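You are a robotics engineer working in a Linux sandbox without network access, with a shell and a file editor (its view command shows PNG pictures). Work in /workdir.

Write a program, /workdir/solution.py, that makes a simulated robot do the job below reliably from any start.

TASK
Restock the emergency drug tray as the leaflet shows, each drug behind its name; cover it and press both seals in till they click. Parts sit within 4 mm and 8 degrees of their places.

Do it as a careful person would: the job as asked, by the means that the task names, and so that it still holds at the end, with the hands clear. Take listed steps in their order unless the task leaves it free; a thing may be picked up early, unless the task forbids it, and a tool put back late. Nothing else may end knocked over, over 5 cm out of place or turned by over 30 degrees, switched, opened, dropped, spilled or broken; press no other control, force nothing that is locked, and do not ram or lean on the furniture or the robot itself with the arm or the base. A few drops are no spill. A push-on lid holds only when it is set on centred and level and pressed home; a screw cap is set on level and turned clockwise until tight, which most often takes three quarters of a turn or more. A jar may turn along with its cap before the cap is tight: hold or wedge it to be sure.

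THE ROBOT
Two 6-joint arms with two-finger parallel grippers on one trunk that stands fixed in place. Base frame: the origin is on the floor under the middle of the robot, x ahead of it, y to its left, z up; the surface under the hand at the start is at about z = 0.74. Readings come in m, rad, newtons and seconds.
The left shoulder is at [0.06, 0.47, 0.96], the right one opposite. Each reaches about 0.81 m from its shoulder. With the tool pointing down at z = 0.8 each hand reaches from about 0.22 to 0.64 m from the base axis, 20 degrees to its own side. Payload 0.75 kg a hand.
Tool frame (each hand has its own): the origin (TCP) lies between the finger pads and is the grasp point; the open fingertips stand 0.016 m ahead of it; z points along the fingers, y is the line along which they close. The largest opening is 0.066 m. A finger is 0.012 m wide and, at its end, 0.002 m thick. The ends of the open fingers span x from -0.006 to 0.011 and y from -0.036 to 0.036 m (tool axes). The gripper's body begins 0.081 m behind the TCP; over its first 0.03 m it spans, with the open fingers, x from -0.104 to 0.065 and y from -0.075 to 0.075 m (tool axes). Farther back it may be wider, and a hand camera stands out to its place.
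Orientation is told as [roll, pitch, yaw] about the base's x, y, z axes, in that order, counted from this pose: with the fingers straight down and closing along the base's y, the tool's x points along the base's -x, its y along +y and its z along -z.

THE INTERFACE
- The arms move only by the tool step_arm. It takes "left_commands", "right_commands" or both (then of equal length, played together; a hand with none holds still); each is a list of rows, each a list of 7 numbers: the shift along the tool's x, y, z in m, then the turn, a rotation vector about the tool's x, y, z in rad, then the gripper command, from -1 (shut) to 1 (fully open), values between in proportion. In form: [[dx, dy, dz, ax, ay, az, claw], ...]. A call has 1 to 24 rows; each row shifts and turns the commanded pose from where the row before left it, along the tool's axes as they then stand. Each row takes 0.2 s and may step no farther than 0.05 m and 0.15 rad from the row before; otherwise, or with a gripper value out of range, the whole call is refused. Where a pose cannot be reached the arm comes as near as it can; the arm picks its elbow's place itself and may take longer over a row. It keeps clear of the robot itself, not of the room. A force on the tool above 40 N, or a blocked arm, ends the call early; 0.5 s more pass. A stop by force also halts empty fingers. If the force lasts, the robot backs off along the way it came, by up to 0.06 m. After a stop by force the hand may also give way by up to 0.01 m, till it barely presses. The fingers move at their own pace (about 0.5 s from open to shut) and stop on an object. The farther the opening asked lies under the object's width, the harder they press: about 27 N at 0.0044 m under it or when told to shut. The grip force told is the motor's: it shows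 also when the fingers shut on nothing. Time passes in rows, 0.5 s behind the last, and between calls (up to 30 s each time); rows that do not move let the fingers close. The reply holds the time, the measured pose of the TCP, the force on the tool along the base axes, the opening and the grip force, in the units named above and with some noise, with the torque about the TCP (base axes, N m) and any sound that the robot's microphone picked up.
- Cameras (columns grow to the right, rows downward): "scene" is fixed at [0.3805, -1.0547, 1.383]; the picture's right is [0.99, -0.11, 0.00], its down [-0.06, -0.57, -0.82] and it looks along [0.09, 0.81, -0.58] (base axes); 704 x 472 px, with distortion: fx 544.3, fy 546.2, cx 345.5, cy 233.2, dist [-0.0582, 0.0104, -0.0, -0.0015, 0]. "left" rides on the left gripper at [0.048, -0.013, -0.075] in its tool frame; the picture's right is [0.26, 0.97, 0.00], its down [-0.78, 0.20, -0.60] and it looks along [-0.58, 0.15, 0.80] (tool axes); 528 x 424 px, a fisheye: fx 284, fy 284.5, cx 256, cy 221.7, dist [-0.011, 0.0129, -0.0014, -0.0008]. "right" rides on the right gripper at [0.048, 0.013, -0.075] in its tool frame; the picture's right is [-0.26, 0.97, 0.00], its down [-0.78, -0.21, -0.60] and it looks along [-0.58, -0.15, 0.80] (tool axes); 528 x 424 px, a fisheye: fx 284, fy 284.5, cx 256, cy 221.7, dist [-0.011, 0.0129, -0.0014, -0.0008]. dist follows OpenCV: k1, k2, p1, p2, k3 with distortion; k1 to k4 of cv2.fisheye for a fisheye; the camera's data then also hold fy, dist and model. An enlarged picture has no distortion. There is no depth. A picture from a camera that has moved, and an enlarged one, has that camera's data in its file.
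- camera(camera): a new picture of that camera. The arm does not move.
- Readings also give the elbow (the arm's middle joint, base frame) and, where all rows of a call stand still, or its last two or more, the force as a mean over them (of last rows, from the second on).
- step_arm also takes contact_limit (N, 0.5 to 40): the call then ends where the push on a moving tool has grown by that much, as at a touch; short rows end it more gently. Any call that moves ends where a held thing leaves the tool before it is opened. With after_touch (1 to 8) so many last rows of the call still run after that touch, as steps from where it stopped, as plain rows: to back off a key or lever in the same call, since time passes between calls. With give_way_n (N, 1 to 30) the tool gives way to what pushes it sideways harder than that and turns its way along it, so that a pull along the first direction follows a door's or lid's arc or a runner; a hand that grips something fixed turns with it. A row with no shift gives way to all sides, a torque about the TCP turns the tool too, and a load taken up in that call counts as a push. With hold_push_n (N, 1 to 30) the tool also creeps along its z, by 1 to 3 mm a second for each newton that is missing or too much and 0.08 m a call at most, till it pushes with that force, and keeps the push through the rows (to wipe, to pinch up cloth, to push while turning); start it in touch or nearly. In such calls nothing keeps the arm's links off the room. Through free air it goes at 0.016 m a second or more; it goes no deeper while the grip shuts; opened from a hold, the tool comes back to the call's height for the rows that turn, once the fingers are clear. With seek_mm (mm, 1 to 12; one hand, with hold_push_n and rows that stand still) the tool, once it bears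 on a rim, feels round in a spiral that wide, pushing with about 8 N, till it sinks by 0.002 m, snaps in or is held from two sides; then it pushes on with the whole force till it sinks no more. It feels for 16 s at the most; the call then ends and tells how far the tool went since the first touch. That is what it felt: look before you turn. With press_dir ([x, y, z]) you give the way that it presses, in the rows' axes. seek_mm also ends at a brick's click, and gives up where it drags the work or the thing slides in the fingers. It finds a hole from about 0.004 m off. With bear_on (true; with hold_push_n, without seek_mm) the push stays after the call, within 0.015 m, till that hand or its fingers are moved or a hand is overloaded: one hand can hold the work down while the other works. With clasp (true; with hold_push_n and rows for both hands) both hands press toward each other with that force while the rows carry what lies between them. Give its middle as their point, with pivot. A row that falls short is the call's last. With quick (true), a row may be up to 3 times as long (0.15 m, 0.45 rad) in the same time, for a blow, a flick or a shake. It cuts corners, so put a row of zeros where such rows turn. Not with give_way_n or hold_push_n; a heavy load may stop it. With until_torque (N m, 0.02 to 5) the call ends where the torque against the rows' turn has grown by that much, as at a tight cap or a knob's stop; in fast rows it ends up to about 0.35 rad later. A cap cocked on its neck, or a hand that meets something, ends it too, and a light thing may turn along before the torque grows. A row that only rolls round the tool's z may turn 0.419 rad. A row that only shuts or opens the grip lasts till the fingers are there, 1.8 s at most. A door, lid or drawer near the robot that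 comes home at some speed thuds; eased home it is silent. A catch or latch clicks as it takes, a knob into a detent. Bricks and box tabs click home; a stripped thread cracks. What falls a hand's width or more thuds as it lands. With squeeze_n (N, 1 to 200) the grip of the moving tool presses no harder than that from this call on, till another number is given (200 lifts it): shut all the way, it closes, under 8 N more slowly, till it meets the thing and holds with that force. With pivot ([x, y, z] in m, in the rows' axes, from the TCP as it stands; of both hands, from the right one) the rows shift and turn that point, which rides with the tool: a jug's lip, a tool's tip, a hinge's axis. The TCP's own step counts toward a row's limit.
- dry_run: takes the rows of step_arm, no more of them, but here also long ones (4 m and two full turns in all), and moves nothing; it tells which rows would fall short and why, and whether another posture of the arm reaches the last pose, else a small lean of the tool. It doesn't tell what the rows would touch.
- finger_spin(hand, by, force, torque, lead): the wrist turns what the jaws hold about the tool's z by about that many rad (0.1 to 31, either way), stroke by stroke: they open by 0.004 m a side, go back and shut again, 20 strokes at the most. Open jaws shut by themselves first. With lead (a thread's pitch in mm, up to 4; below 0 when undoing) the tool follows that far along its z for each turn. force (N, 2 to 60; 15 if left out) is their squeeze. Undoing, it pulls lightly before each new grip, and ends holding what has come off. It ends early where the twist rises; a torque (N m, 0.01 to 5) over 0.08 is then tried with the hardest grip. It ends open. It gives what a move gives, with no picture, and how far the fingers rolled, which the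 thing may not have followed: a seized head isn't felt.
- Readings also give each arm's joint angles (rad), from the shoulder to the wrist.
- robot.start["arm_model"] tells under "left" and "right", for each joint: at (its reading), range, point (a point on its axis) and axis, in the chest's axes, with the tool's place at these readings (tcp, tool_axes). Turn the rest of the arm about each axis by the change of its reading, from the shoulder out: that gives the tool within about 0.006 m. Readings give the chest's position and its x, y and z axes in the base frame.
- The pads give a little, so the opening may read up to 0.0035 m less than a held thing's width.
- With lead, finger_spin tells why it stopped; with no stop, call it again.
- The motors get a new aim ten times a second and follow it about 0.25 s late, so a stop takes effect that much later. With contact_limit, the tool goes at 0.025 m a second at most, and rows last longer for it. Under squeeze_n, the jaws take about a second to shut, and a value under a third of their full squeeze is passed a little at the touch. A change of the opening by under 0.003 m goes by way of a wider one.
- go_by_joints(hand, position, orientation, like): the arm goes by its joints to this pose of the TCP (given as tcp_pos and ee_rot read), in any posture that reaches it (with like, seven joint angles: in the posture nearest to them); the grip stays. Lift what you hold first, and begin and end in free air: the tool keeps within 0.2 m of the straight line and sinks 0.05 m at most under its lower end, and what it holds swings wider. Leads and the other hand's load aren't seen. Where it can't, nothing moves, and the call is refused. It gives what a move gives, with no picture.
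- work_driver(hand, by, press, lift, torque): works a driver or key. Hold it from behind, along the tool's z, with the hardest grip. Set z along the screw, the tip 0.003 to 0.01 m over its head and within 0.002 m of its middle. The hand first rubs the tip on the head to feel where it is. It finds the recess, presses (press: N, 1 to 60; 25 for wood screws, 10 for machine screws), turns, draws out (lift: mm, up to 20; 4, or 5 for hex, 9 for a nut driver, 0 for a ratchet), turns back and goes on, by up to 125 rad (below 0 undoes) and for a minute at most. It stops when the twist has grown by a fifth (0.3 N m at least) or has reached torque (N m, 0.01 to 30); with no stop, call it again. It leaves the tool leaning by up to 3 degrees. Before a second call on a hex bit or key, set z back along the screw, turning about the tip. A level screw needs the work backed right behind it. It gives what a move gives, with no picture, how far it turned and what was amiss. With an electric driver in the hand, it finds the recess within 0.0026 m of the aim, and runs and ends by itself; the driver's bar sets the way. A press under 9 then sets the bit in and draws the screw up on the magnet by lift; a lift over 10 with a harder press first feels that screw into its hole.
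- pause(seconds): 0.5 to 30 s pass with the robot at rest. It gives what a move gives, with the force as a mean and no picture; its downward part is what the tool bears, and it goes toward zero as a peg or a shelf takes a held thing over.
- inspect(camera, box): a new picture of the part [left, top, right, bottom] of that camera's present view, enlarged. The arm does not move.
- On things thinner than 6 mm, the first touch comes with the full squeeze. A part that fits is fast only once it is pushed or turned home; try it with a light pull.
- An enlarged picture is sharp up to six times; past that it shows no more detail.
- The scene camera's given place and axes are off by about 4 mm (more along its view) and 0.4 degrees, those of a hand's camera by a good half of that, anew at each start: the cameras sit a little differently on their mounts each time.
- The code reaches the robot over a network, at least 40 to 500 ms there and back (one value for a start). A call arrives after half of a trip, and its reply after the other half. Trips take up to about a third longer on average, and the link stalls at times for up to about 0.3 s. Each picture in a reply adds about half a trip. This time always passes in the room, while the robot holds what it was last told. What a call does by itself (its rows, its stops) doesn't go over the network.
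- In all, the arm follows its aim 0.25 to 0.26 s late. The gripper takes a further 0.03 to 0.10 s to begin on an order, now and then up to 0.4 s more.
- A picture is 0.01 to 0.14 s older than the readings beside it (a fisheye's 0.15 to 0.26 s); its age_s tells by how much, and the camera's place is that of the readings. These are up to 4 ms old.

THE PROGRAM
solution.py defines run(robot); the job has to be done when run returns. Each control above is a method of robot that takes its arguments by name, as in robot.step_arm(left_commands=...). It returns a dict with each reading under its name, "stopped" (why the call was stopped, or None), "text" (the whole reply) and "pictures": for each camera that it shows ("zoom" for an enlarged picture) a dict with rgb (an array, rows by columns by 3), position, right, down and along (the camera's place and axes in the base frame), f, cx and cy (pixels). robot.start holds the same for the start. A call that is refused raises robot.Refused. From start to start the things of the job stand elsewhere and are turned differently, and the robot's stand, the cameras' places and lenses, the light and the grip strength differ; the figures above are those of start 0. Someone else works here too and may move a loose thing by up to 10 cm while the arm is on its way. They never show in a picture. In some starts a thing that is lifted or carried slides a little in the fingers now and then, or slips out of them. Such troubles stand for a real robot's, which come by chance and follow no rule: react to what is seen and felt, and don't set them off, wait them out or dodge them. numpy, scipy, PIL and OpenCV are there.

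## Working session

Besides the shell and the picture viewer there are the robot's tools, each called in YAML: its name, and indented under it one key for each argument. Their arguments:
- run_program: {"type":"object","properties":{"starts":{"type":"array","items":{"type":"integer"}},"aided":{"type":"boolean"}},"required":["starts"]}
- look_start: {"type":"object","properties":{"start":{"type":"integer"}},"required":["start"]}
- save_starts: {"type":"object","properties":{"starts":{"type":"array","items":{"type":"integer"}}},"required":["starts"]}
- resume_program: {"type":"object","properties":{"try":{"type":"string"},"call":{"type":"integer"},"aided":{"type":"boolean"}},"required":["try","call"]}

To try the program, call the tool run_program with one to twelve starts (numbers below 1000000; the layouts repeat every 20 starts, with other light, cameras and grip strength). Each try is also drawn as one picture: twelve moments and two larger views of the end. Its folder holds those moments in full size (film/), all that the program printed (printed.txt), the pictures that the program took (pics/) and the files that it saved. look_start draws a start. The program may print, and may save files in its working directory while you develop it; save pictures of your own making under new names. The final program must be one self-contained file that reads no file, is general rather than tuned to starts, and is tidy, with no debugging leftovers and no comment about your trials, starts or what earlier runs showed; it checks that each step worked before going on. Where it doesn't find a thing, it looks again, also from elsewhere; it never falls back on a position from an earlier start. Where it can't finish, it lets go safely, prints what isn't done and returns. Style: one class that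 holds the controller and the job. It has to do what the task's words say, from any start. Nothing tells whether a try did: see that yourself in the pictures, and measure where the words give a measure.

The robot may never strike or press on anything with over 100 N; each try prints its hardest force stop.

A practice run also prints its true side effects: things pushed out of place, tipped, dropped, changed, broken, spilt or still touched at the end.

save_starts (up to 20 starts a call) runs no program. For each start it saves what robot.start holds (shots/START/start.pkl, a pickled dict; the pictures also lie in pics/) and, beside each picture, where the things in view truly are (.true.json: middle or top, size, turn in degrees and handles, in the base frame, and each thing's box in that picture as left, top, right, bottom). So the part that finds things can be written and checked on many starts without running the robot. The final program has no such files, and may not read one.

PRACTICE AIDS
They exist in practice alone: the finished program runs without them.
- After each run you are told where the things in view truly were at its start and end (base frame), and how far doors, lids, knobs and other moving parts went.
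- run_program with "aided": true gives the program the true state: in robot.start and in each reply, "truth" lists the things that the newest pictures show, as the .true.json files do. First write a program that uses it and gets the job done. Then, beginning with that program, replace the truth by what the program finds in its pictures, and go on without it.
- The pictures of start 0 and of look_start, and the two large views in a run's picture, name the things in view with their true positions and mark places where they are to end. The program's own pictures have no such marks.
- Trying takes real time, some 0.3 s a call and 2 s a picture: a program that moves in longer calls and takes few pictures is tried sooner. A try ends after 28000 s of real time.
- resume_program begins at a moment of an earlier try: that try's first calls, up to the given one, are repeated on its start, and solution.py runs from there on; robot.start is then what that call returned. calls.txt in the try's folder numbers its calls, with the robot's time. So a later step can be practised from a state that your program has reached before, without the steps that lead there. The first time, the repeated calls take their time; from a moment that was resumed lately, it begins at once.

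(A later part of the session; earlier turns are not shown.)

```bash
cd /workdir; cat src/10_geom.py src/20_vision.py
```

```text
from types import SimpleNamespace as Record

import cv2
import numpy as np
from scipy.optimize import least_squares
from scipy.spatial.transform import Rotation

MM = 1e-3
DEG = np.pi / 180
UP = np.array([0.0, 0.0, 1.0])
DOWNWARD = np.diag([-1.0, 1.0, -1.0])


# ---------------------------------------------------------------- frames

def frame(rotation=None, at=(0, 0, 0)):
    pose = np.eye(4)
    pose[:3, 3] = at
    if rotation is not None:
        pose[:3, :3] = rotation
    return pose


def shift(x=0.0, y=0.0, z=0.0):
    return frame(at=(x, y, z))


def inv(pose):
    return frame(pose[:3, :3].T, -pose[:3, :3].T @ pose[:3, 3])


def carry(pose, points):
    return np.asarray(points) @ pose[:3, :3].T + pose[:3, 3]


def twist(x):
    return frame(cv2.Rodrigues(np.asarray(x[3:], float))[0], x[:3])


def untwist(pose):
    return np.r_[pose[:3, 3], Rotation.from_matrix(pose[:3, :3]).as_rotvec()]


def yawed(angle, at=(0, 0, 0)):
    return twist([*at, 0, 0, angle])


def yaw_of(pose):
    return np.arctan2(pose[1, 0], pose[0, 0])


def lean_of(pose):
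    return np.arccos(np.clip(pose[2, 2], -1, 1))


def wrap(angle, period=2 * np.pi):
    return (angle + period / 2) % period - period / 2


def unit(vectors):
    return vectors / (np.linalg.norm(vectors, axis=-1, keepdims=True) + 1e-12)


def aimed(heading, tilt, at=(0, 0, 0)):
    """Tool pose whose fingers close level and point down, leaning toward the heading."""
    return yawed(heading, at) @ twist([0, 0, 0, 0, -tilt, 0]) @ frame(DOWNWARD)


# ---------------------------------------------------------------- arm model

JOINTS = [0, 1, 3, 4, 5, 6]


def make_chain(model, chest):
    axes = unit(np.array(model["axis"], float)[JOINTS])
    tool = Rotation.from_matrix(np.array(model["tool_axes"]).T).as_matrix()
    return Record(at=np.array(model["at"])[JOINTS], limits=np.array(model["range"])[JOINTS],
                  points=np.array(model["point"])[JOINTS] + chest, axes=axes,
                  tool=frame(tool, np.array(model["tcp"]) + chest))


def forward(chain, angles, jacobian=False):
    pose, axes, points = np.eye(4), [], []
    for axis, point, angle in zip(chain.axes, chain.points, angles - chain.at):
        axes.append(pose[:3, :3] @ axis)
        points.append(carry(pose, point))
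        turn = cv2.Rodrigues(axis * angle)[0]
        pose = pose @ frame(turn, point - turn @ point)
    pose = pose @ chain.tool
    if jacobian:
        return pose, np.vstack([np.cross(axes, pose[:3, 3] - np.array(points)).T, np.array(axes).T])
    return pose


def inverse(chain, goal, angles):
    """Joint angles near the given ones that reach the goal, and how far they miss it."""
    angles = np.array(angles, float)
    for _ in range(60):
        pose, jacobian = forward(chain, angles, True)
        error = np.r_[goal[:3, 3] - pose[:3, 3], cv2.Rodrigues(goal[:3, :3] @ pose[:3, :3].T)[0].ravel()]
        if np.abs(error).max() < 2e-5:
            break
        step = np.linalg.solve(jacobian.T @ jacobian + 1e-6 * np.eye(6), jacobian.T @ error)
        angles = np.clip(angles + step * min(1, 0.3 / np.abs(step).max()), *chain.limits.T)
    return angles, np.abs(error).max()


# ---------------------------------------------------------------- pictures

# Middle hue (degrees), half width of the hue band and least saturation of each colour.
HUES = dict(adrenaline=(2, 14, 0.25), amiodarone=(31, 15, 0.18), glucose=(56, 14, 0.16),
            atropine=(135, 18, 0.18), calcium=(184, 14, 0.20), lidocaine=(217, 14, 0.43),
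            naloxone=(269, 17, 0.20), magnesium=(322, 32, 0.07), seal=(112, 21, 0.25))
PRINT_HUES = dict(HUES, lidocaine=(216, 14, 0.28))
DARK, LIGHT, BLACK = (-1, 0, 0), (-2, 0, 0), (-3, 0, 0)


def white_balance(rgb):
    """Channel gains that turn the picture's many grey surfaces neutral."""
    pixels = np.asarray(rgb, np.float32).reshape(-1, 3)[::7]
    pixels = pixels[(pixels.min(1) > 70) & (pixels.max(1) < 248)]
    gain = np.ones(3, np.float32)
    for limit in (0.35, 0.15, 0.08):
        seen = pixels * gain
        grey = seen[np.ptp(seen, axis=1) < limit * seen.max(1)]
        if len(grey) > 200:
            tint = np.median(grey / grey.mean(1, keepdims=True), axis=0)
            gain = gain / tint
    return gain


def make_view(picture, gain, pose):
    rgb = np.asarray(picture["rgb"])
    image = cv2.GaussianBlur(rgb.astype(np.float32), (0, 0), 0.7) * gain
    return Record(rgb=rgb, image=image, pose=pose, model=picture.get("model"), dist=picture.get("dist"),
                  focal=np.array([picture["f"], picture.get("fy", picture["f"])]),
                  centre=np.array([picture["cx"], picture["cy"]]), size=np.array(rgb.shape[1::-1]))


def fisheye_gain(angle, k):
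    return 1 + k[0] * angle ** 2 + k[1] * angle ** 4 + k[2] * angle ** 6 + k[3] * angle ** 8


def project(view, points):
    seen = carry(inv(view.pose), points)
    if view.model == "fisheye":
        radius = np.linalg.norm(seen[..., :2], axis=-1, keepdims=True) + 1e-12
        angle = np.minimum(np.arctan2(radius, seen[..., 2:]), 1.5)
        flat = seen[..., :2] / radius * angle * fisheye_gain(angle, view.dist)
    else:
        flat = seen[..., :2] / np.maximum(seen[..., 2:], MM)
        if view.model == "radial":
            square = np.minimum((flat ** 2).sum(-1, keepdims=True), 2)
            flat = flat * (1 + view.dist[0] * square + view.dist[1] * square ** 2)
    return flat * view.focal + view.centre


def sight_line(view, pixel):
    flat = (np.asarray(pixel) - view.centre) / view.focal
    if view.model == "fisheye":
        radius = np.linalg.norm(flat) + 1e-12
        flat = flat / radius * np.tan(min(radius / fisheye_gain(radius, view.dist), 1.5))
    return view.pose[:3, :3] @ unit(np.r_[flat, 1])


def in_picture(view, pixels, margin=4):
    return ((pixels > margin) & (pixels < view.size - 1 - margin)).all(-1)


def sample(image, pixels):
    grid = np.asarray(pixels, np.float32)
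    values = cv2.remap(image, grid.reshape(len(grid), -1, 2), None, cv2.INTER_LINEAR)
    return values.reshape(grid.shape[:-1] + image.shape[2:])


def to_hsv(colours):
    flat = np.ascontiguousarray(colours, np.float32).reshape(1, -1, 3)
    return cv2.cvtColor(flat, cv2.COLOR_RGB2HSV).reshape(colours.shape)


def ramp(value, low, high):
    return np.clip((value - low) / (high - low), 0, 1)


def likeness(hsv, tone):
    """How much each colour looks like the tone, from 0 to 1."""
    hue, width, saturation = tone
    off = np.abs(wrap(hsv[..., 0] - hue, 360))
    return (ramp(off, 1.3 * width + 1e-3, 0.7 * width) * ramp(hsv[..., 1] - saturation, -0.04, 0.04)
            * ramp(hsv[..., 2], 35, 55))


def top_view(view, middle, height, span, step):
    """The picture laid onto a level plane: its colours and the place of each of them."""
    ticks = np.arange(-span, span + step / 2, step)
    places = np.stack([*np.meshgrid(middle[0] + ticks, middle[1] + ticks), np.full((len(ticks),) * 2, height)], -1)
    pixels = project(view, places)
    return sample(view.image, pixels) * in_picture(view, pixels, 1)[..., None], places


# ---------------------------------------------------------------- outlines
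# An outline is an array with a row for each edge point: place, direction along the edge,
# direction out of the shape, and the tone that the shape has.

def edge(points, along, outward, tone):
    return np.hstack([np.broadcast_to(np.asarray(part, float), (len(points), 3))
                      for part in (points, along, outward, tone)])


def arc(middle, radius, tone, first=0.0, last=2 * np.pi, step=2 * MM):
    count = max(10, int((last - first) * radius / step))
    angles = first + (last - first) * (np.arange(count) + 0.5) / count
    outward = np.c_[np.cos(angles), np.sin(angles), np.zeros(count)]
    return edge(np.asarray(middle) + radius * outward, np.cross(UP, outward), outward, tone)


def line(start, end, outward, tone, step=2 * MM):
    start, end = np.asarray(start, float), np.asarray(end, float)
    count = max(3, int(np.linalg.norm(end - start) / step))
    return edge(start + (end - start) * ((np.arange(count) + 0.5) / count)[:, None], unit(end - start), outward, tone)


def rectangle(middle, length, width, tone, step=2 * MM, corner=0.5 * MM):
    half, sides = np.array([length / 2, width / 2, 0]), []
    for outward in np.array([[1, 0, 0], [0, 1, 0], [-1, 0, 0], [0, -1, 0]]):
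        along = np.cross(UP, outward) * (half - corner)
        sides.append(line(middle + outward * half - along, middle + outward * half + along, outward, tone, step))
    return np.vstack(sides)


def placed(pose, outline):
    turn = pose[:3, :3].T
    return np.hstack([carry(pose, outline[:, :3]), outline[:, 3:6] @ turn, outline[:, 6:9] @ turn, outline[:, 9:]])


def facing(eye, radius):
    """The bearing of an eye from an upright cylinder, and half the angle of the side that it sees."""
    return np.arctan2(eye[1], eye[0]), np.arccos(min(radius / max(np.hypot(eye[0], eye[1]), 1e-6), 1))


def cylinder(eye, radius, low, high, tone, bevels=(0, 0)):
    """The silhouette of an upright cylinder, whose lower and upper rims may be bevelled."""
    toward, half = facing(eye, radius)
    pieces = []
    for height, way, bevel in ((low, -1, bevels[0]), (high, 1, bevels[1])):
        shows_end = way * (eye[2] - height) > 0
        if shows_end or half > 0.2:
            first, last = (half, 2 * np.pi - half) if shows_end else (-half, half)
            rim = arc([0, 0, height], radius, tone, toward + first, toward + last, 1.5 * MM)
            shows_bevel = ((rim[:, 6:9] + way * UP) * (eye - rim[:, :3])).sum(1, keepdims=True) > 0
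            rim[:, :3] -= bevel * np.where(shows_bevel == shows_end, way * UP, rim[:, 6:9])
            rim[:, 8] = way
            pieces.append(rim)
    for angle in (toward - half, toward + half) if half > 0.4 else ():
        outward = np.array([np.cos(angle), np.sin(angle), 0])
        ends = radius * outward + np.outer([low + bevels[0], high - bevels[1]], UP)
        pieces.append(line(*ends, outward, tone, 1.5 * MM))
    return np.vstack(pieces)


def band(eye, radius, low, high, tone):
    """The two edges of a stripe round an upright cylinder, as far as they show clearly."""
    toward, half = facing(eye, radius)
    if np.hypot(eye[0], eye[1]) - radius < 0.35 * abs(eye[2] - low):
        return np.zeros((0, 12))
    pieces = [arc([0, 0, height], radius, tone, toward - 0.75 * half, toward + 0.75 * half, MM) for height in (low, high)]
    pieces[0][:, 6:9], pieces[1][:, 6:9] = -UP, UP
    return np.vstack(pieces)


def block(eye, low, high, tone):
    """The silhouette of a box between two corners."""
    corners, pieces = np.array([low, high], float), []
    for axis in range(3):
        a, b = (axis + 1) % 3, (axis + 2) % 3
        for i, j in ((0, 0), (0, 1), (1, 0), (1, 1)):
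            ends = corners + np.outer([1, -1], np.eye(3)[axis]) * MM
            ends[:, a], ends[:, b] = corners[i, a], corners[j, b]
            first, second = np.eye(3)[a] * (2 * i - 1), np.eye(3)[b] * (2 * j - 1)
            if ((eye - ends[0]) @ first > 0) != ((eye - ends[0]) @ second > 0):
                pieces.append(line(*ends, unit(first + second), tone))
    return np.vstack(pieces)


def find_edges(view, outline, reach):
    """For each outline point, the matching edge within reach pixels across it."""
    pixels = project(view, outline[:, :3])
    along = unit(project(view, outline[:, :3] + 0.1 * MM * outline[:, 3:6]) - pixels)
    normal = along[:, ::-1] * [1, -1]
    normal *= np.sign(((project(view, outline[:, :3] + 0.1 * MM * outline[:, 6:9]) - pixels) * normal).sum(1))[:, None]
    offsets = np.arange(-reach - 3.0, reach + 4.0)
    across = pixels[:, None] + offsets[:, None] * normal[:, None]
    profile = sum(sample(view.image, across + k * along[:, None]) for k in (-1, 0, 1)) / 3
    inner, outer = (profile[:, :-6] + profile[:, 1:-5]) / 2, (profile[:, 6:] + profile[:, 5:-1]) / 2
    a, b = to_hsv(inner), to_hsv(outer)
    tone = outline[:, 9:].T[:, :, None]
    ratio = (inner.sum(2) + 10) / (outer.sum(2) + 10)
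    match = np.select(
        [tone[0] == DARK[0], tone[0] == LIGHT[0], tone[0] == BLACK[0]],
        [ramp(ratio, 0.92, 0.75), ramp(ratio, 1.04, 1.2) * ramp(a[..., 1], 0.3, 0.15),
         ramp(ratio, 0.8, 0.55) * ramp(a[..., 2], 95, 70)],
        ramp(likeness(a, tone) - likeness(b, tone), 0.1, 0.6))
    slope = np.linalg.norm(profile[:, 2:] - profile[:, :-2], axis=2)[:, 1:-1]
    before, here, after = slope[:, :-2], slope[:, 1:-1], slope[:, 2:]
    score = (here >= before) * (here > after) * match * ramp(here, 4, 25) * (1 - 0.6 * (offsets[3:-3] / reach) ** 2)
    rows, best = np.arange(len(pixels)), score.argmax(1)
    before, here, after = before[rows, best], here[rows, best], after[rows, best]
    offset = offsets[3 + best] + np.clip(0.5 * (before - after) / np.minimum(before - 2 * here + after, -1e-6), -1, 1)
    middle = reach + 3
    visible = in_picture(view, pixels)
    visible &= (profile[:, middle - 3:middle + 4].max(axis=(1, 2)) > 62) | (outline[:, 9] == BLACK[0])
    return pixels + offset[:, None] * normal, normal, visible & (score[rows, best] > 0.15), visible


def fit(view, outline_of, start, spread, reaches=(8, 4, 3), about=None, screens=()):
    """Move a shape from its start pose until its outline lies on the edges in the picture.

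    outline_of gives the outline for an eye in the shape's frame. spread tells how far each of the six
    freedoms may be off (mm and degrees), along and around the axes of the frame about, which is the start
    pose if left out. screens are solids that may hide a part of the outline.
    """
    about = start if about is None else about
    spread, moved, eye = np.asarray(spread) * np.repeat([MM, DEG], 3), np.zeros(6), view.pose[:3, 3]

    def pose_of(x):
        return about @ twist(x * spread) @ inv(about) @ start

    for reach in reaches:
        pose = pose_of(moved)
        outline = outline_of(carry(inv(pose), eye))
        points = carry(pose, outline[:, :3])
        target, normal, good, visible = find_edges(view, placed(pose, outline), reach)
        if screens:
            rays = points[:, None] + unit(eye - points)[:, None] * np.arange(4, 130, 4)[:, None] * MM
            visible &= gaps(rays, screens).min(1) > 0.5 * MM
        good &= visible
        if good.sum() < 8:
            return Record(pose=start, count=0, share=0.0, doubt=spread, strain=0.0)

        def misses(x):
            return ((project(view, carry(pose_of(x), outline[good, :3])) - target[good]) * normal[good]).sum(1)

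        miss = misses(moved)
        jacobian = np.array([(misses(moved + 1e-3 * step) - miss) / 1e-3 for step in np.eye(6)]).T
        for width in np.geomspace(0.7 * reach, max(0.7, 0.2 * reach), 5):
            weight = min(1, 60 / len(miss)) / 0.4 ** 2 / (1 + (miss / width) ** 2) ** 2
            information = jacobian.T @ (weight[:, None] * jacobian) + np.eye(6)
            moved = moved - np.linalg.solve(information, jacobian.T @ (weight * miss) + moved)
            miss = misses(moved)
    count = int((np.abs(miss) < 1.2).sum())
    return Record(pose=pose_of(moved), count=count, share=count / visible.sum(), strain=np.abs(moved).max(),
                  doubt=np.sqrt(np.diag(np.linalg.inv(information))) * spread)


def find_pattern(view, patches, height, middle, span, count=3):
    """Likely level poses of a flat pattern of coloured patches (tone, x, y, length, width)."""
    step = 4 * MM
    colours, places = top_view(view, middle, height, span, step)
    hsv = to_hsv(colours)
    maps = {tone: cv2.GaussianBlur(likeness(hsv, tone).astype(np.float32), (0, 0), 1.2) for tone, *_ in patches}
    size, found = len(places), []
    for angle in np.arange(0, 360, 4) * DEG:
        turn, total = yawed(angle)[:2, :2], np.zeros((size, size), np.float32)
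        for tone, x, y, length, _ in patches:
            part = np.zeros_like(total)
            spots = np.linspace(-0.4, 0.4, 5) * length
            for spot in spots:
                dx, dy = turn @ [x + spot, y] / step
                part += cv2.warpAffine(maps[tone], np.array([[1, 0, -dx], [0, 1, -dy]]), (size, size))
            total += np.sqrt(part / len(spots))
        row, column = np.unravel_index(total.argmax(), total.shape)
        found.append((total[row, column], angle, places[row, column]))
    poses = []
    for _, angle, place in sorted(found, key=lambda entry: -entry[0]):
        if len(poses) < count and all(abs(wrap(angle - yaw_of(pose))) > 7 * DEG for pose in poses):
            poses.append(yawed(angle, place))
    return poses


# ---------------------------------------------------------------- the tray
# Its frame lies in the middle of the foam's top, x along the names and y toward the back row.

TABLE = 0.740
FOAM = TABLE + 34 * MM
NAMES = dict(glucose=(-66, 26, 116), calcium=(34, 34, 48), magnesium=(98, 34, 48),
             naloxone=(-84, -26, 76), amiodarone=(0, -26, 76), lidocaine=(84, -26, 76),
             adrenaline=(-63, -78, 118), atropine=(63, -78, 118))
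NAME_PATCHES = [(PRINT_HUES[name], x * MM, y * MM, length * MM, 12 * MM) for name, (x, y, length) in NAMES.items()]
NAME_OUTLINE = np.vstack([rectangle(np.array([x, y, 0.2 * MM]), length, width, tone, 3 * MM)
                          for tone, x, y, length, width in NAME_PATCHES])
POCKETS = [("glucose", -98, 57), ("glucose", -34, 57), ("calcium", 34, 57), ("magnesium", 98, 57),
           ("naloxone", -105, -4), ("naloxone", -63, -4), ("amiodarone", -21, -4), ("amiodarone", 21, -4),
           ("lidocaine", 63, -4), ("lidocaine", 105, -4),
           ("adrenaline", -105, -56), ("adrenaline", -63, -56), ("adrenaline", -21, -56),
           ("atropine", 21, -56), ("atropine", 63, -56), ("atropine", 105, -56)]
POCKET_DEPTH = 20 * MM
LUG = 152 * MM


def pocket_outline(name, x, y):
    middle = np.array([x, y, 0]) * MM
    if name in ("calcium", "magnesium"):
        return rectangle(middle, 40 * MM, 28 * MM, DARK, 3 * MM)
    return arc(middle, (21.9 if name == "glucose" else 12.8) * MM, DARK, step=3 * MM)


def lug_outline(eye, end):
    """The far side of the hole in one of the tray's lugs, which shows through the cover's lug too."""
    middle = np.array([end * LUG, 0, 0])
    toward = facing(eye - middle, 0)[0]
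    return arc(middle, 3.6 * MM, DARK, toward + 2, toward + 2 * np.pi - 2, MM)
```

```bash
cd /workdir; cat src/30_parts.py; sed -n 1,330p src/40_ctl.py
```

```text
# ---------------------------------------------------------------- the cover
# Its frame lies in the middle of its top, x along the handle.

RED, PALE_RED, BOARD_BLUE = HUES["adrenaline"], (2, 20, 0.2), (208, 22, 0.2)
BOARD = TABLE + 6 * MM
COVER_HEIGHT = 83 * MM
COVER_LUG = -55 * MM
COVER_SEAT = shift(z=59 * MM)
SEAL_SEAT = COVER_SEAT[2, 3] + COVER_LUG
COVER_FLATS = np.vstack(
    [rectangle(np.array([0, y, 0]) * MM, 120 * MM, 24 * MM, LIGHT, 3 * MM) for y in (-60, 60)]
    + [line([end * 165.5 * MM, -14 * MM, COVER_LUG], [end * 165.5 * MM, 14 * MM, COVER_LUG], [end, 0, 0], PALE_RED)
       for end in (-1, 1)]
    + [line([end * 140 * MM, side * 16 * MM, COVER_LUG], [end * 164 * MM, side * 16 * MM, COVER_LUG], [0, side, 0], PALE_RED)
       for end in (-1, 1) for side in (-1, 1)])


def cover_outline(eye):
    return np.vstack([COVER_FLATS, block(eye, np.array([-40, -7, 0]) * MM, np.array([40, 7, 26]) * MM, RED)])


def spot_cover(view, middle):
    """Poses at which the picture may show the cover, going by red patches of its handle's size."""
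    step, top = 2 * MM, BOARD + COVER_HEIGHT
    colours, places = top_view(view, middle, top + 20 * MM, 0.22, step)
    mask = (likeness(to_hsv(colours), RED) > 0.5).astype(np.uint8)
    for contour in cv2.findContours(mask, cv2.RETR_EXTERNAL, cv2.CHAIN_APPROX_SIMPLE)[0]:
        centre, (length, width), angle = cv2.minAreaRect(contour)
        if 60 * MM < max(length, width) * step < 110 * MM and 8 * MM < min(length, width) * step < 45 * MM:
            yield yawed((angle + 90 * (width > length)) * DEG, [*(places[0, 0, :2] + np.array(centre) * step), top])


# ---------------------------------------------------------------- the parts
# A drug's frame lies in the middle of its foot, z up and y away from its name. A seal's lies under its head.

def make_shape(length, width, height, grip, is_round=True, stripe=None, foot=0.0, stand=BOARD):
    return Record(length=length * MM, width=width * MM, height=height * MM, grip=grip * MM, is_round=is_round,
                  stripe=stripe and np.array(stripe) * MM, foot=foot * MM, stand=stand)


VIAL = make_shape(24, 24, 52, 32, stripe=(24.4, 33.3))
CARTON = make_shape(37.6, 25.4, 66, 46, is_round=False, stripe=(38.5, 66))
SHAPES = dict(adrenaline=VIAL, amiodarone=VIAL, atropine=VIAL, lidocaine=VIAL, naloxone=VIAL,
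              calcium=CARTON, magnesium=CARTON, glucose=make_shape(42, 42, 73.3, 42, stripe=(35.5, 48.5)),
              seal=make_shape(15.7, 15.7, 22, 14, foot=-20, stand=BOARD + 24 * MM))
CAP_RADIUS, CAP_HEIGHT = 10.77 * MM, 2.35 * MM
PIN_RADIUS = 2.85 * MM
ANY_GREEN = (105, 42, 0.25)


def outline_for(name, bare=False):
    """A function that gives the part's outline for an eye in its frame. A bare seal shows its pin."""
    shape, tone = SHAPES[name], HUES[name]
    half = np.array([shape.length, shape.width, 0]) / 2

    def seal(eye):
        head = cylinder(eye, half[0], 0, shape.height, ANY_GREEN, (0, 2 * MM))
        if not bare:
            return head
        pin = cylinder(eye, PIN_RADIUS, shape.foot, 0, ANY_GREEN, (1.3 * MM, 0))
        toward = facing(eye, 0)[0]
        before_pin = (head[:, 2] < 0.1 * MM) & (np.abs(head[:, :2] @ [-np.sin(toward), np.cos(toward)]) < PIN_RADIUS + 0.5 * MM)
        at_head = pin[:, :3] + (eye - pin[:, :3]) * (pin[:, 2:3] / np.minimum(pin[:, 2:3] - eye[2], -MM))
        return np.vstack([head[~before_pin], pin[np.hypot(at_head[:, 0], at_head[:, 1]) > half[0] + 0.7 * MM]])

    def vial(eye):
        cap = cylinder(eye, CAP_RADIUS, shape.height - CAP_HEIGHT, shape.height, tone)
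        return np.vstack([cap, band(eye, half[0], *shape.stripe, PRINT_HUES[name])])

    def carton(eye):
        outline = block(eye, -half + shape.stripe[0] * UP, half + shape.height * UP, tone)
        on_side = (outline[:, 2] < shape.stripe[0] + 0.1 * MM) & (np.abs(outline[:, 4]) > 0.5)
        return outline[~on_side]

    return seal if name == "seal" else vial if shape.is_round else carton


def standing_poses(name):
    shape = SHAPES[name]
    headings = [-90] if shape.is_round else range(-180, 0, 12)
    return [yawed(heading * DEG, (shape.stand - 2 * MM) * UP) for heading in headings]


def spot(view, name, stances):
    """Poses at which the picture may show this part, given the ways in which it may rest."""
    like = likeness(to_hsv(view.image), HUES[name]).astype(np.float32)
    _, _, stats, middles = cv2.connectedComponentsWithStats((like > 0.5).astype(np.uint8))
    ticks = np.arange(-18, 19, 2) * MM
    steps = np.array([[x, y, 0] for x in ticks for y in ticks])
    eye, outline_of, found = view.pose[:3, 3], outline_for(name), []
    for area, middle in zip(stats[1:, cv2.CC_STAT_AREA], middles[1:]):
        way, best = sight_line(view, middle), (0.3, None)
        for stance in stances if way[2] < -0.3 else ():
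            mark = carry(stance, (SHAPES[name].height - 6 * MM) * UP)
            distance = (mark[2] - eye[2]) / way[2]
            if not 40 < area * (distance / view.focal[0] / MM) ** 2 < 4000:
                break
            pose = frame(at=eye + distance * way - mark) @ stance
            outline = placed(pose, outline_of(carry(inv(pose), eye)))[::2]
            inside, outside = (sample(like, project(view, steps[:, None] + outline[:, :3] + gap * outline[:, 6:9]))
                               for gap in (-1.5 * MM, 1.5 * MM))
            scores = (inside * (1 - outside)).mean(1)
            if scores.max() > best[0]:
                best = scores.max(), frame(at=steps[scores.argmax()]) @ pose
        if best[1] is not None:
            found.append(best)
    return [pose for _, pose in sorted(found, key=lambda entry: -entry[0])]


# ---------------------------------------------------------------- the gripper

TIP = 16.2 * MM
PAD = np.array([3.5, 0, 13]) * MM


def finger_edges(opening, side, back):
    """A finger's far inner and near outer edges, this far behind its tip."""
    return (np.array([-1.12 * MM - 0.347 * back, side * (opening / 2 + 0.1 * MM + 0.093 * back), TIP - back]),
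            np.array([8.68 * MM + 0.207 * back, side * (opening / 2 + 2.28 * MM + 0.41 * back), TIP - back]))


def finger_outline(opening):
    pieces = []
    for side in (-1, 1):
        far, near = zip(*(finger_edges(opening, side, back * MM) for back in (0, 2, 40, 60)))
        pieces += [line(far[1], far[3], [-1, -side, 0], BLACK, 3 * MM), line(near[1], near[2], [1, side, 0], BLACK),
                   line(far[0] + [MM, 0, 0], far[0] + [9 * MM, 0, 0], [0, -side, 1], BLACK, MM)]
    return np.vstack(pieces)


def gripper_points(opening):
    """Points on the outside of the fingers, the camera and the gripper's body."""
    points = []
    for side in (-1, 1):
        for back in np.arange(0, 75, 5) * MM:
            far, near = finger_edges(opening, side, back)
            near[0] += 7 * MM * (back > 57 * MM)
            points += [[x, y, near[2]] for x in np.linspace(far[0], near[0], 4) for y in (far[1], near[1])]
    camera = [[x, y, -75 + 0.77 * (x - 48)] for x in (32, 48, 64) for y in range(-36, 37, 12)]
    body = [[x, y, -81] for x in np.linspace(-104, 65, 10) for y in np.linspace(-75, 75, 9)]
    return np.vstack([points, np.array(camera + body) * MM])


# ---------------------------------------------------------------- solids

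def solid(pose, length, width, low, high, is_round=False):
    radius = length / 2 * is_round
    return Record(back=inv(pose), half=np.array([length, width]) / 2 - radius, radius=radius, low=low, high=high)


def part_solids(part):
    shape = SHAPES[part.name]
    return [solid(part.pose, shape.length, shape.width, min(shape.foot, 0), shape.height, shape.is_round)]


def tray_solids(pose):
    return [solid(pose, 260 * MM, 180 * MM, -34 * MM, 0), solid(pose, 332 * MM, 32 * MM, -34 * MM, 0),
            solid(pose, 276 * MM, 196 * MM, -34 * MM, -24 * MM)]


def cover_solids(pose):
    return [solid(pose, 268 * MM, 188 * MM, -COVER_HEIGHT, 0), solid(pose, 80 * MM, 14 * MM, 0, 26 * MM),
            solid(pose, 332 * MM, 32 * MM, -COVER_HEIGHT, COVER_LUG)]


def cover_screens(pose):
    """The parts of the cover that cannot be seen through."""
    labels = [solid(pose @ shift(y=side * 60 * MM), 120 * MM, 24 * MM, -2 * MM, 2 * MM) for side in (-1, 1)]
    return labels + [solid(pose, 80 * MM, 14 * MM, 0, 26 * MM)]


def gaps(points, solids):
    """The distance from each point to the nearest of the solids; below zero inside."""
    least = np.full(points.shape[:-1], np.inf)
    for body in solids:
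        local = carry(body.back, points)
        x, y = np.abs(local[..., 0]) - body.half[0], np.abs(local[..., 1]) - body.half[1]
        beside = np.hypot(np.maximum(x, 0), np.maximum(y, 0)) + np.minimum(np.maximum(x, y), 0) - body.radius
        beyond = np.maximum(local[..., 2] - body.high, body.low - local[..., 2])
        outside = np.hypot(np.maximum(beside, 0), np.maximum(beyond, 0))
        least = np.minimum(least, outside + np.minimum(np.maximum(beside, beyond), 0))
    return least


# ---------------------------------------------------------------- the robot and its job

CAMERA_AT = np.array([48, 0, -75]) * MM
OPEN = 66 * MM
WRIST = np.array([0, 0, -200]) * MM
REACH = 0.595
STIFFNESS = np.array([200, 200, 200, 25, 25, 25])
PARKED = dict(left=aimed(-0.5, 0.1, [0.30, 0.27, 1.02]), right=aimed(0.0, 0.1, [0.36, -0.50, 1.02]))
# How far a hand's model may be off: joint zeros, the arm's footing and the tool's seat.
MODEL_SPREAD = np.r_[np.array([2, 1, 1, 6, 1.5, 6]) * DEG, [4 * MM] * 3, np.array([0.5, 0.7, 0.3]) * DEG,
                     [1 * MM] * 3, [0.3 * DEG] * 3]
WORK_MIDDLE = np.array([0.45, -0.15, 0.8])
LOOSELY = [50, 50, 50, 9, 9, 17]
# Where to look for loose parts: hand, middle of the view, heading and tilt.
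STATIONS = [("left", (0.39, 0.055), -0.8, 0.15), ("left", (0.53, 0.055), -0.5, 0.3), ("left", (0.36, -0.08), -1.1, 0.3),
            ("left", (0.42, 0.21), -0.3, 0.15), ("left", (0.60, 0.18), -0.6, 0.45), ("right", (0.52, -0.09), 0.8, 0.3),
            ("right", (0.36, -0.16), 0.6, 0.1), ("right", (0.48, -0.27), 0.1, 0.15), ("right", (0.36, -0.34), -0.2, 0.1),
            ("right", (0.62, -0.12), 0.5, 0.5), ("right", (0.40, 0.05), 1.0, 0.35), ("right", (0.52, -0.42), 0.0, 0.2)]


def raised(pose, height):
    return shift(z=height) @ pose


def heading_of(tool):
    return np.arctan2(-tool[0, 1], tool[1, 1])


def around(middle, size):
    return np.asarray(middle) + size * np.array([[x, y, 0] for x in (-1, 0, 1) for y in (-1, 0, 1)])


class Restocker:
    def __init__(self, robot):
        self.robot = robot
        self.state = robot.start
        self.hands = {}
        for side in ("left", "right"):
            chain = make_chain(robot.start["arm_model"][side], np.array(robot.start["chest position"]))
            picture, read = robot.start["pictures"][side], self.read_pose(side)
            mount = inv(read) @ self.given_pose(picture)
            self.hands[side] = Record(
                side=side, chain=chain, angles=chain.at.copy(), command=read, opening=OPEN, parked=False,
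                model=np.zeros(18), given_mount=mount, mount=mount, gain=white_balance(picture["rgb"]), lens=picture,
                lag=np.array([[-4, -19, -7, -4, -6, -6], [4, 7, 9, 4, 3, 6]]) * MM, lead=np.zeros(6),
                load=None, hold=None)
        self.left, self.right = self.hands["left"], self.hands["right"]
        self.tray = self.cover = self.cover_rest = None
        self.calibrated = self.filled = self.covered = False
        self.loose, self.stocked, self.pinned, self.sealed = [], {}, set(), set()
        self.relay = None
        self.ceiling = TABLE + 102 * MM
        self.take(robot.start)

    # ------------------------------------------------------------ readings and the hand's model

    def read_pose(self, side):
        turn = Rotation.from_euler("xyz", self.state[side + "_ee_rot"]).as_matrix()
        return frame(turn @ DOWNWARD, self.state[side + "_tcp_pos"])

    @staticmethod
    def given_pose(picture):
        axes = np.array([picture["right"], picture["down"], picture["along"]]).T
        return frame(Rotation.from_matrix(axes).as_matrix(), picture["position"])

    def take(self, reply):
        self.state = reply
        for hand in self.hands.values():
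            rough = np.array(reply[hand.side + "_joint angles"])[JOINTS]
            hand.angles = inverse(hand.chain, self.read_pose(hand.side), rough)[0]
        return reply

    def gap(self, hand):
        return self.state[hand.side + "_opening"]

    @staticmethod
    def footing(model):
        return frame(at=WORK_MIDDLE) @ twist(model[6:12]) @ frame(at=-WORK_MIDDLE)

    def tool(self, hand, angles=None, model=None):
        """Where the fingers truly are."""
        angles, model = hand.angles if angles is None else angles, hand.model if model is None else model
        return self.footing(model) @ forward(hand.chain, angles + model[:6]) @ twist(model[12:])

    @staticmethod
    def azimuth(hand, place):
        way = place - hand.chain.points[1]
        return np.arctan2(way[1], way[0])

    def angles_for(self, hand, goal):
        """The joint readings at which the fingers truly are at the goal."""
        model, bearing = hand.model, self.azimuth(hand, carry(goal, WRIST))
        wanted = inv(self.footing(model)) @ goal @ inv(twist(model[12:]))
        sign = np.sign(hand.chain.axes[0][2])
        angles, miss = inverse(hand.chain, wanted, [sign * bearing, 0.3, 1.4, 0, 1.2, sign * wrap(bearing - heading_of(goal))])
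        if miss > 10 * MM:
            raise RuntimeError(f"the {hand.side} hand cannot reach {goal[:3, 3].round(2)}")
        return angles - model[:6]

    # ------------------------------------------------------------ moving
    # Friction holds each joint short of its command. hand.lag tells by how much, when the joint turns
    # backward and forward, and every command leads its goal by that much.

    @staticmethod
    def still(hand, count=1):
        return [[0.0] * 6 + [float(np.clip(2 * hand.opening / OPEN - 1, -1, 1))]] * count

    def rows_to(self, hand, goal, stride=35 * MM):
        way = untwist(inv(hand.command) @ goal)
        count = int(max(1, np.ceil(np.linalg.norm(way[:3]) / stride), np.ceil(np.linalg.norm(way[3:]) / 0.13)))
        hand.command = goal
        return [[*(twist(way * k / count)[:3, :3].T @ way[:3] / count).tolist(), *(way[3:] / count).tolist(),
                 self.still(hand)[0][6]] for k in range(count)]

    def leads(self, hand, angles, sense):
        """The lead of each joint for its sense of turning; raising the arm takes more when it is stretched."""
        stretch = np.linalg.norm((carry(forward(hand.chain, angles), 0.6 * WRIST) - hand.chain.points[1])[:2])
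        backward = hand.lag[0] * [1, (stretch / 0.49) ** 2, 1, 1, 1, 1]
        return np.where(sense > 0, hand.lag[1], np.where(sense < 0, backward, hand.lead))

    def anchor(self, hand):
        hand.command = forward(hand.chain, hand.angles + hand.lead)

    def play(self, hand, rows):
        for first in range(0, len(rows), 24):
            reply = self.take(self.robot.step_arm(**{hand.side + "_commands": rows[first:first + 24]}))
            if reply["stopped"]:
                hand.lead = hand.lag.mean(0)
            if reply["stopped"] or "out of reach" in reply["text"]:
                self.anchor(hand)
                break
        if hand.load and self.gap(hand) < 8 * MM:
            name, hand.load = hand.load.name, None
            raise RuntimeError(f"the {name} slipped out of the fingers")
        if reply["stopped"]:
            raise RuntimeError(f"the {hand.side} hand was stopped: {reply['stopped']}")
        return reply

    def go(self, hand, *goals, stride=35 * MM, wait=0, straight=False):
        """Go through the poses. To start straight, the joints first take up their new leads."""
        rows, angles, hand.parked = [], hand.angles, False
        for goal in goals:
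            before, angles = angles, self.angles_for(hand, goal)
            turned = angles - before
            hand.lead = self.leads(hand, angles, np.sign(turned) * (np.abs(turned) > 0.002))
            command = forward(hand.chain, angles + hand.lead)
            if straight or stride < 10 * MM:
                rows += self.rows_to(hand, forward(hand.chain, before + hand.lead))
            if abs(turned[5]) > 2:
                halfway = forward(hand.chain, before + turned / 2)[:3, :3]
                rows += self.rows_to(hand, frame(halfway, (hand.command[:3, 3] + command[:3, 3]) / 2), stride)
            rows += self.rows_to(hand, command, stride)
        self.play(hand, rows + self.still(hand, wait))
        for joint in np.flatnonzero(np.abs(turned) > 0.03):
            hand.lag[int(turned[joint] > 0), joint] += 0.2 * np.clip(angles[joint] - hand.angles[joint], -0.01, 0.01)

    def glide(self, hand, goal, stride=6 * MM):
        """Go on the same way, with the same lead."""
        command = forward(hand.chain, self.angles_for(hand, goal) + hand.lead)
        return self.play(hand, self.rows_to(hand, command, stride))

    def bear_down(self, hand, force):
        """Push straight down from where the fingers are."""
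        torques = forward(hand.chain, hand.angles + hand.model[:6], True)[1][:3].T @ (-force * UP)
        command = forward(hand.chain, hand.angles + hand.lead + torques / STIFFNESS)
        return self.play(hand, self.rows_to(hand, command, 10 * MM) + self.still(hand))

    def home_in(self, hand, goal, point, tolerance, tries):
        """Bring a point of the tool onto its place from above, with every joint ready to go on straight down.

        The same slow approach is repeated, each time corrected by a part of what the one before missed.
        """
        angles = self.angles_for(hand, goal)
        onward = self.angles_for(hand, raised(goal, -10 * MM)) - angles
        sense = np.where(onward > 0, 1, -1)
        run_up = sense * np.maximum(np.abs(onward), 0.012)
        hand.lead = self.leads(hand, angles, sense)
        slack = sense * np.clip(sense * (hand.lead - self.leads(hand, angles, -sense)), 0.006, 0.03)
        for attempt in range(tries):
            end = angles + hand.lead
            rows = self.rows_to(hand, forward(hand.chain, end - run_up - slack)) + self.still(hand)
            for share in (1, 2 / 3, 1 / 3, 0):
                rows += self.rows_to(hand, forward(hand.chain, end - share * run_up))
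            self.play(hand, rows)
            miss = carry(goal, point) - carry(self.tool(hand), point)
            if attempt and np.linalg.norm(miss) > 9 * MM:
                raise RuntimeError(f"something is in the {hand.side} hand's way")
            if not attempt:
                hand.lag[(sense > 0) * 1, range(6)] += 0.3 * np.clip(angles - hand.angles, -0.01, 0.01)
            if np.linalg.norm(miss * [1, 1, 0.3]) < tolerance * (1 + 0.15 * attempt) or attempt == tries - 1:
                return
            hand.lead = hand.lead + (0.5 if attempt else 0.8) * (angles - hand.angles)

    def grip(self, hand, opening):
        hand.opening = opening
        self.play(hand, self.still(hand))

    def aloft(self, hand, tool):
        """The pose above this one at which the fingers and their load clear everything on the table."""
        lowest = carry(tool, [0, 0, TIP])[2]
        if hand.load:
            lowest = min(lowest, carry(tool @ hand.hold, hand.load.foot * UP)[2] - hand.load.margin)
        return raised(tool, max(0.0, self.ceiling - lowest))

    def rise(self, hand, wait=0):
        tool = self.tool(hand)
        above = self.aloft(hand, tool)
        if above[2, 3] > tool[2, 3] + 5 * MM:
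            self.go(hand, above, stride=20 * MM, wait=wait, straight=True)

    def travel(self, hand, goal):
        """Go to the pose by way of the free air above, and come to rest there."""
        other = self.left if hand is self.right else self.right
        self.park(other)
        self.rise(hand)
        goal = self.aloft(hand, goal)
        for _ in range(3):
            self.go(hand, goal, wait=2)
            if np.abs(untwist(inv(goal) @ self.tool(hand)) * [1, 1, 1, 0.3, 0.3, 0.3]).max() < 15 * MM:
                return
            self.anchor(hand)
        raise RuntimeError(f"the {hand.side} hand does not get to {goal[:3, 3].round(2)}")

    def park(self, hand):
        if not hand.parked:
            self.rise(hand)
            self.go(hand, PARKED[hand.side])
            hand.parked = True

    # ------------------------------------------------------------ looking

    def view_of(self, hand, picture):
        angles = inverse(hand.chain, self.given_pose(picture) @ inv(hand.given_mount), hand.angles)[0]
        view = make_view(picture, hand.gain, self.tool(hand, angles) @ hand.mount)
        view.angles, view.hand, view.tool = angles, hand, self.tool(hand, angles)
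        return view

    def look(self, hand, points=None):
        """A picture of the hand's camera, enlarged to the part that holds the points."""
        if points is None:
            return self.view_of(hand, self.robot.camera(camera=hand.side)["pictures"][hand.side])
        lens = make_view(hand.lens, 1, self.tool(hand) @ hand.mount)
        pixels = np.clip(project(lens, points), [70, 0], lens.size - [70, 60])
        low, high = pixels.min(0) - 12, pixels.max(0) + 12
        half = min(max(45, (high - low).max() / 2), lens.size.min() / 2)
        middle = np.clip((low + high) / 2, half, lens.size - half)
        box = [int(round(value)) for value in (*(middle - half), *(middle + half))]
        return self.view_of(hand, self.robot.inspect(camera=hand.side, box=box)["pictures"]["zoom"])

    def view_from(self, hand, target, heading, tilt, distance=0.26):
        """Move the camera to where it sees the target clear of the fingers."""
        pose = aimed(heading, tilt)
        sight = CAMERA_AT + distance * np.array([-0.24, 0, 0.97])
        self.travel(hand, frame(at=target - carry(pose, sight)) @ pose)

    # ------------------------------------------------------------ learning where the hands truly are

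    def seat_camera(self, hand):
        """Find how the camera sits on the gripper, from the fingers that it sees."""
        picture, outline = hand.lens, finger_outline(self.gap(hand))
        for tilt in (0.4, -0.2, None):
            found = fit(make_view(picture, hand.gain, hand.given_mount), lambda eye: outline, np.eye(4),
                        [2.5] * 3 + [0.25] * 3, (25, 16, 10, 6, 4, 3), about=frame(at=CAMERA_AT))
            if found.share > 0.7:
                hand.mount = inv(found.pose) @ hand.given_mount
                return
            if tilt is not None:
                self.go(hand, PARKED[hand.side] @ twist([0, 0, 0, 0, tilt, 0]), wait=2)
                picture = self.robot.camera(camera=hand.side)["pictures"][hand.side]

    def solve_models(self, sights):
        """Fit both hands' models, and the tray's place, to what the cameras saw of the tray."""
        hands = list(self.hands.values())
        noise = np.array([0.3 * MM] * 3 + [0.1 * DEG] * 3)

        def unpack(x):
            models = {hand.side: x[18 * k:18 * k + 18] * MODEL_SPREAD for k, hand in enumerate(hands)}
            return models, yawed(x[38], [x[36], x[37], FOAM])

        def misses(x):
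            models, tray = unpack(x)
            return [untwist(inv(self.tool(sight.hand, sight.angles, models[sight.hand.side]) @ sight.hand.mount)
                            @ tray @ inv(sight.tray)) / noise for sight in sights]

        start = np.r_[(*(hand.model / MODEL_SPREAD for hand in hands), self.tray[:2, 3], yaw_of(self.tray))]
        best = least_squares(lambda x: np.concatenate([*misses(x), x[:36]]), start, x_scale="jac", max_nfev=15).x
        models, self.tray = unpack(best)
        for hand in hands:
            hand.model = models[hand.side]
        return np.abs(misses(best)).max()

    def calibrate(self):
        """Look at the tray from several sides with each hand; its print serves as the gauge."""
        sights = []

        def add(view):
            tray = self.seek_tray(view)
            if tray is not None:
                sights.append(Record(hand=view.hand, angles=view.angles, tray=inv(view.pose) @ tray))
                return self.solve_models(sights)
            return 0.0

        for hand in self.hands.values():
            self.seat_camera(hand)
        add(self.view_of(self.right, self.right.lens))
        if self.tray is None:
            self.find_tray()
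        for _ in range(3):
            worst = 0.0
            for heading, tilt in ((-0.9, 0.05), (-0.4, 0.5), (0.3, 0.55), (0.8, 0.15)):
                middle = self.tray[:3, 3]
                self.view_from(self.right, middle, self.azimuth(self.right, middle) + heading, tilt, 0.25)
                worst = max(worst, add(self.look(self.right, around(middle, 0.13))))
            for place, heading, tilt in (([0.45, 0.0, 0.95], -1.6, 0.55), ([0.36, -0.02, 0.97], -1.1, 0.45),
                                         ([0.30, -0.08, 0.93], -0.6, 0.5), ([0.42, -0.08, 0.87], -1.2, 0.8)):
                self.travel(self.left, aimed(heading, tilt, place))
                worst = max(worst, add(self.look(self.left, around(self.tray[:3, 3], 0.14))))
            if worst < 8 and all(sum(sight.hand is hand for sight in sights) >= 3 for hand in self.hands.values()):
                self.calibrated = True
                return
            sights.clear()
        raise RuntimeError("the views of the tray do not agree")

    # ------------------------------------------------------------ finding things

    def stocked_parts(self):
        return [Record(name=name, pose=self.tray @ pose) for (name, _, _), pose in self.stocked.items()]
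```

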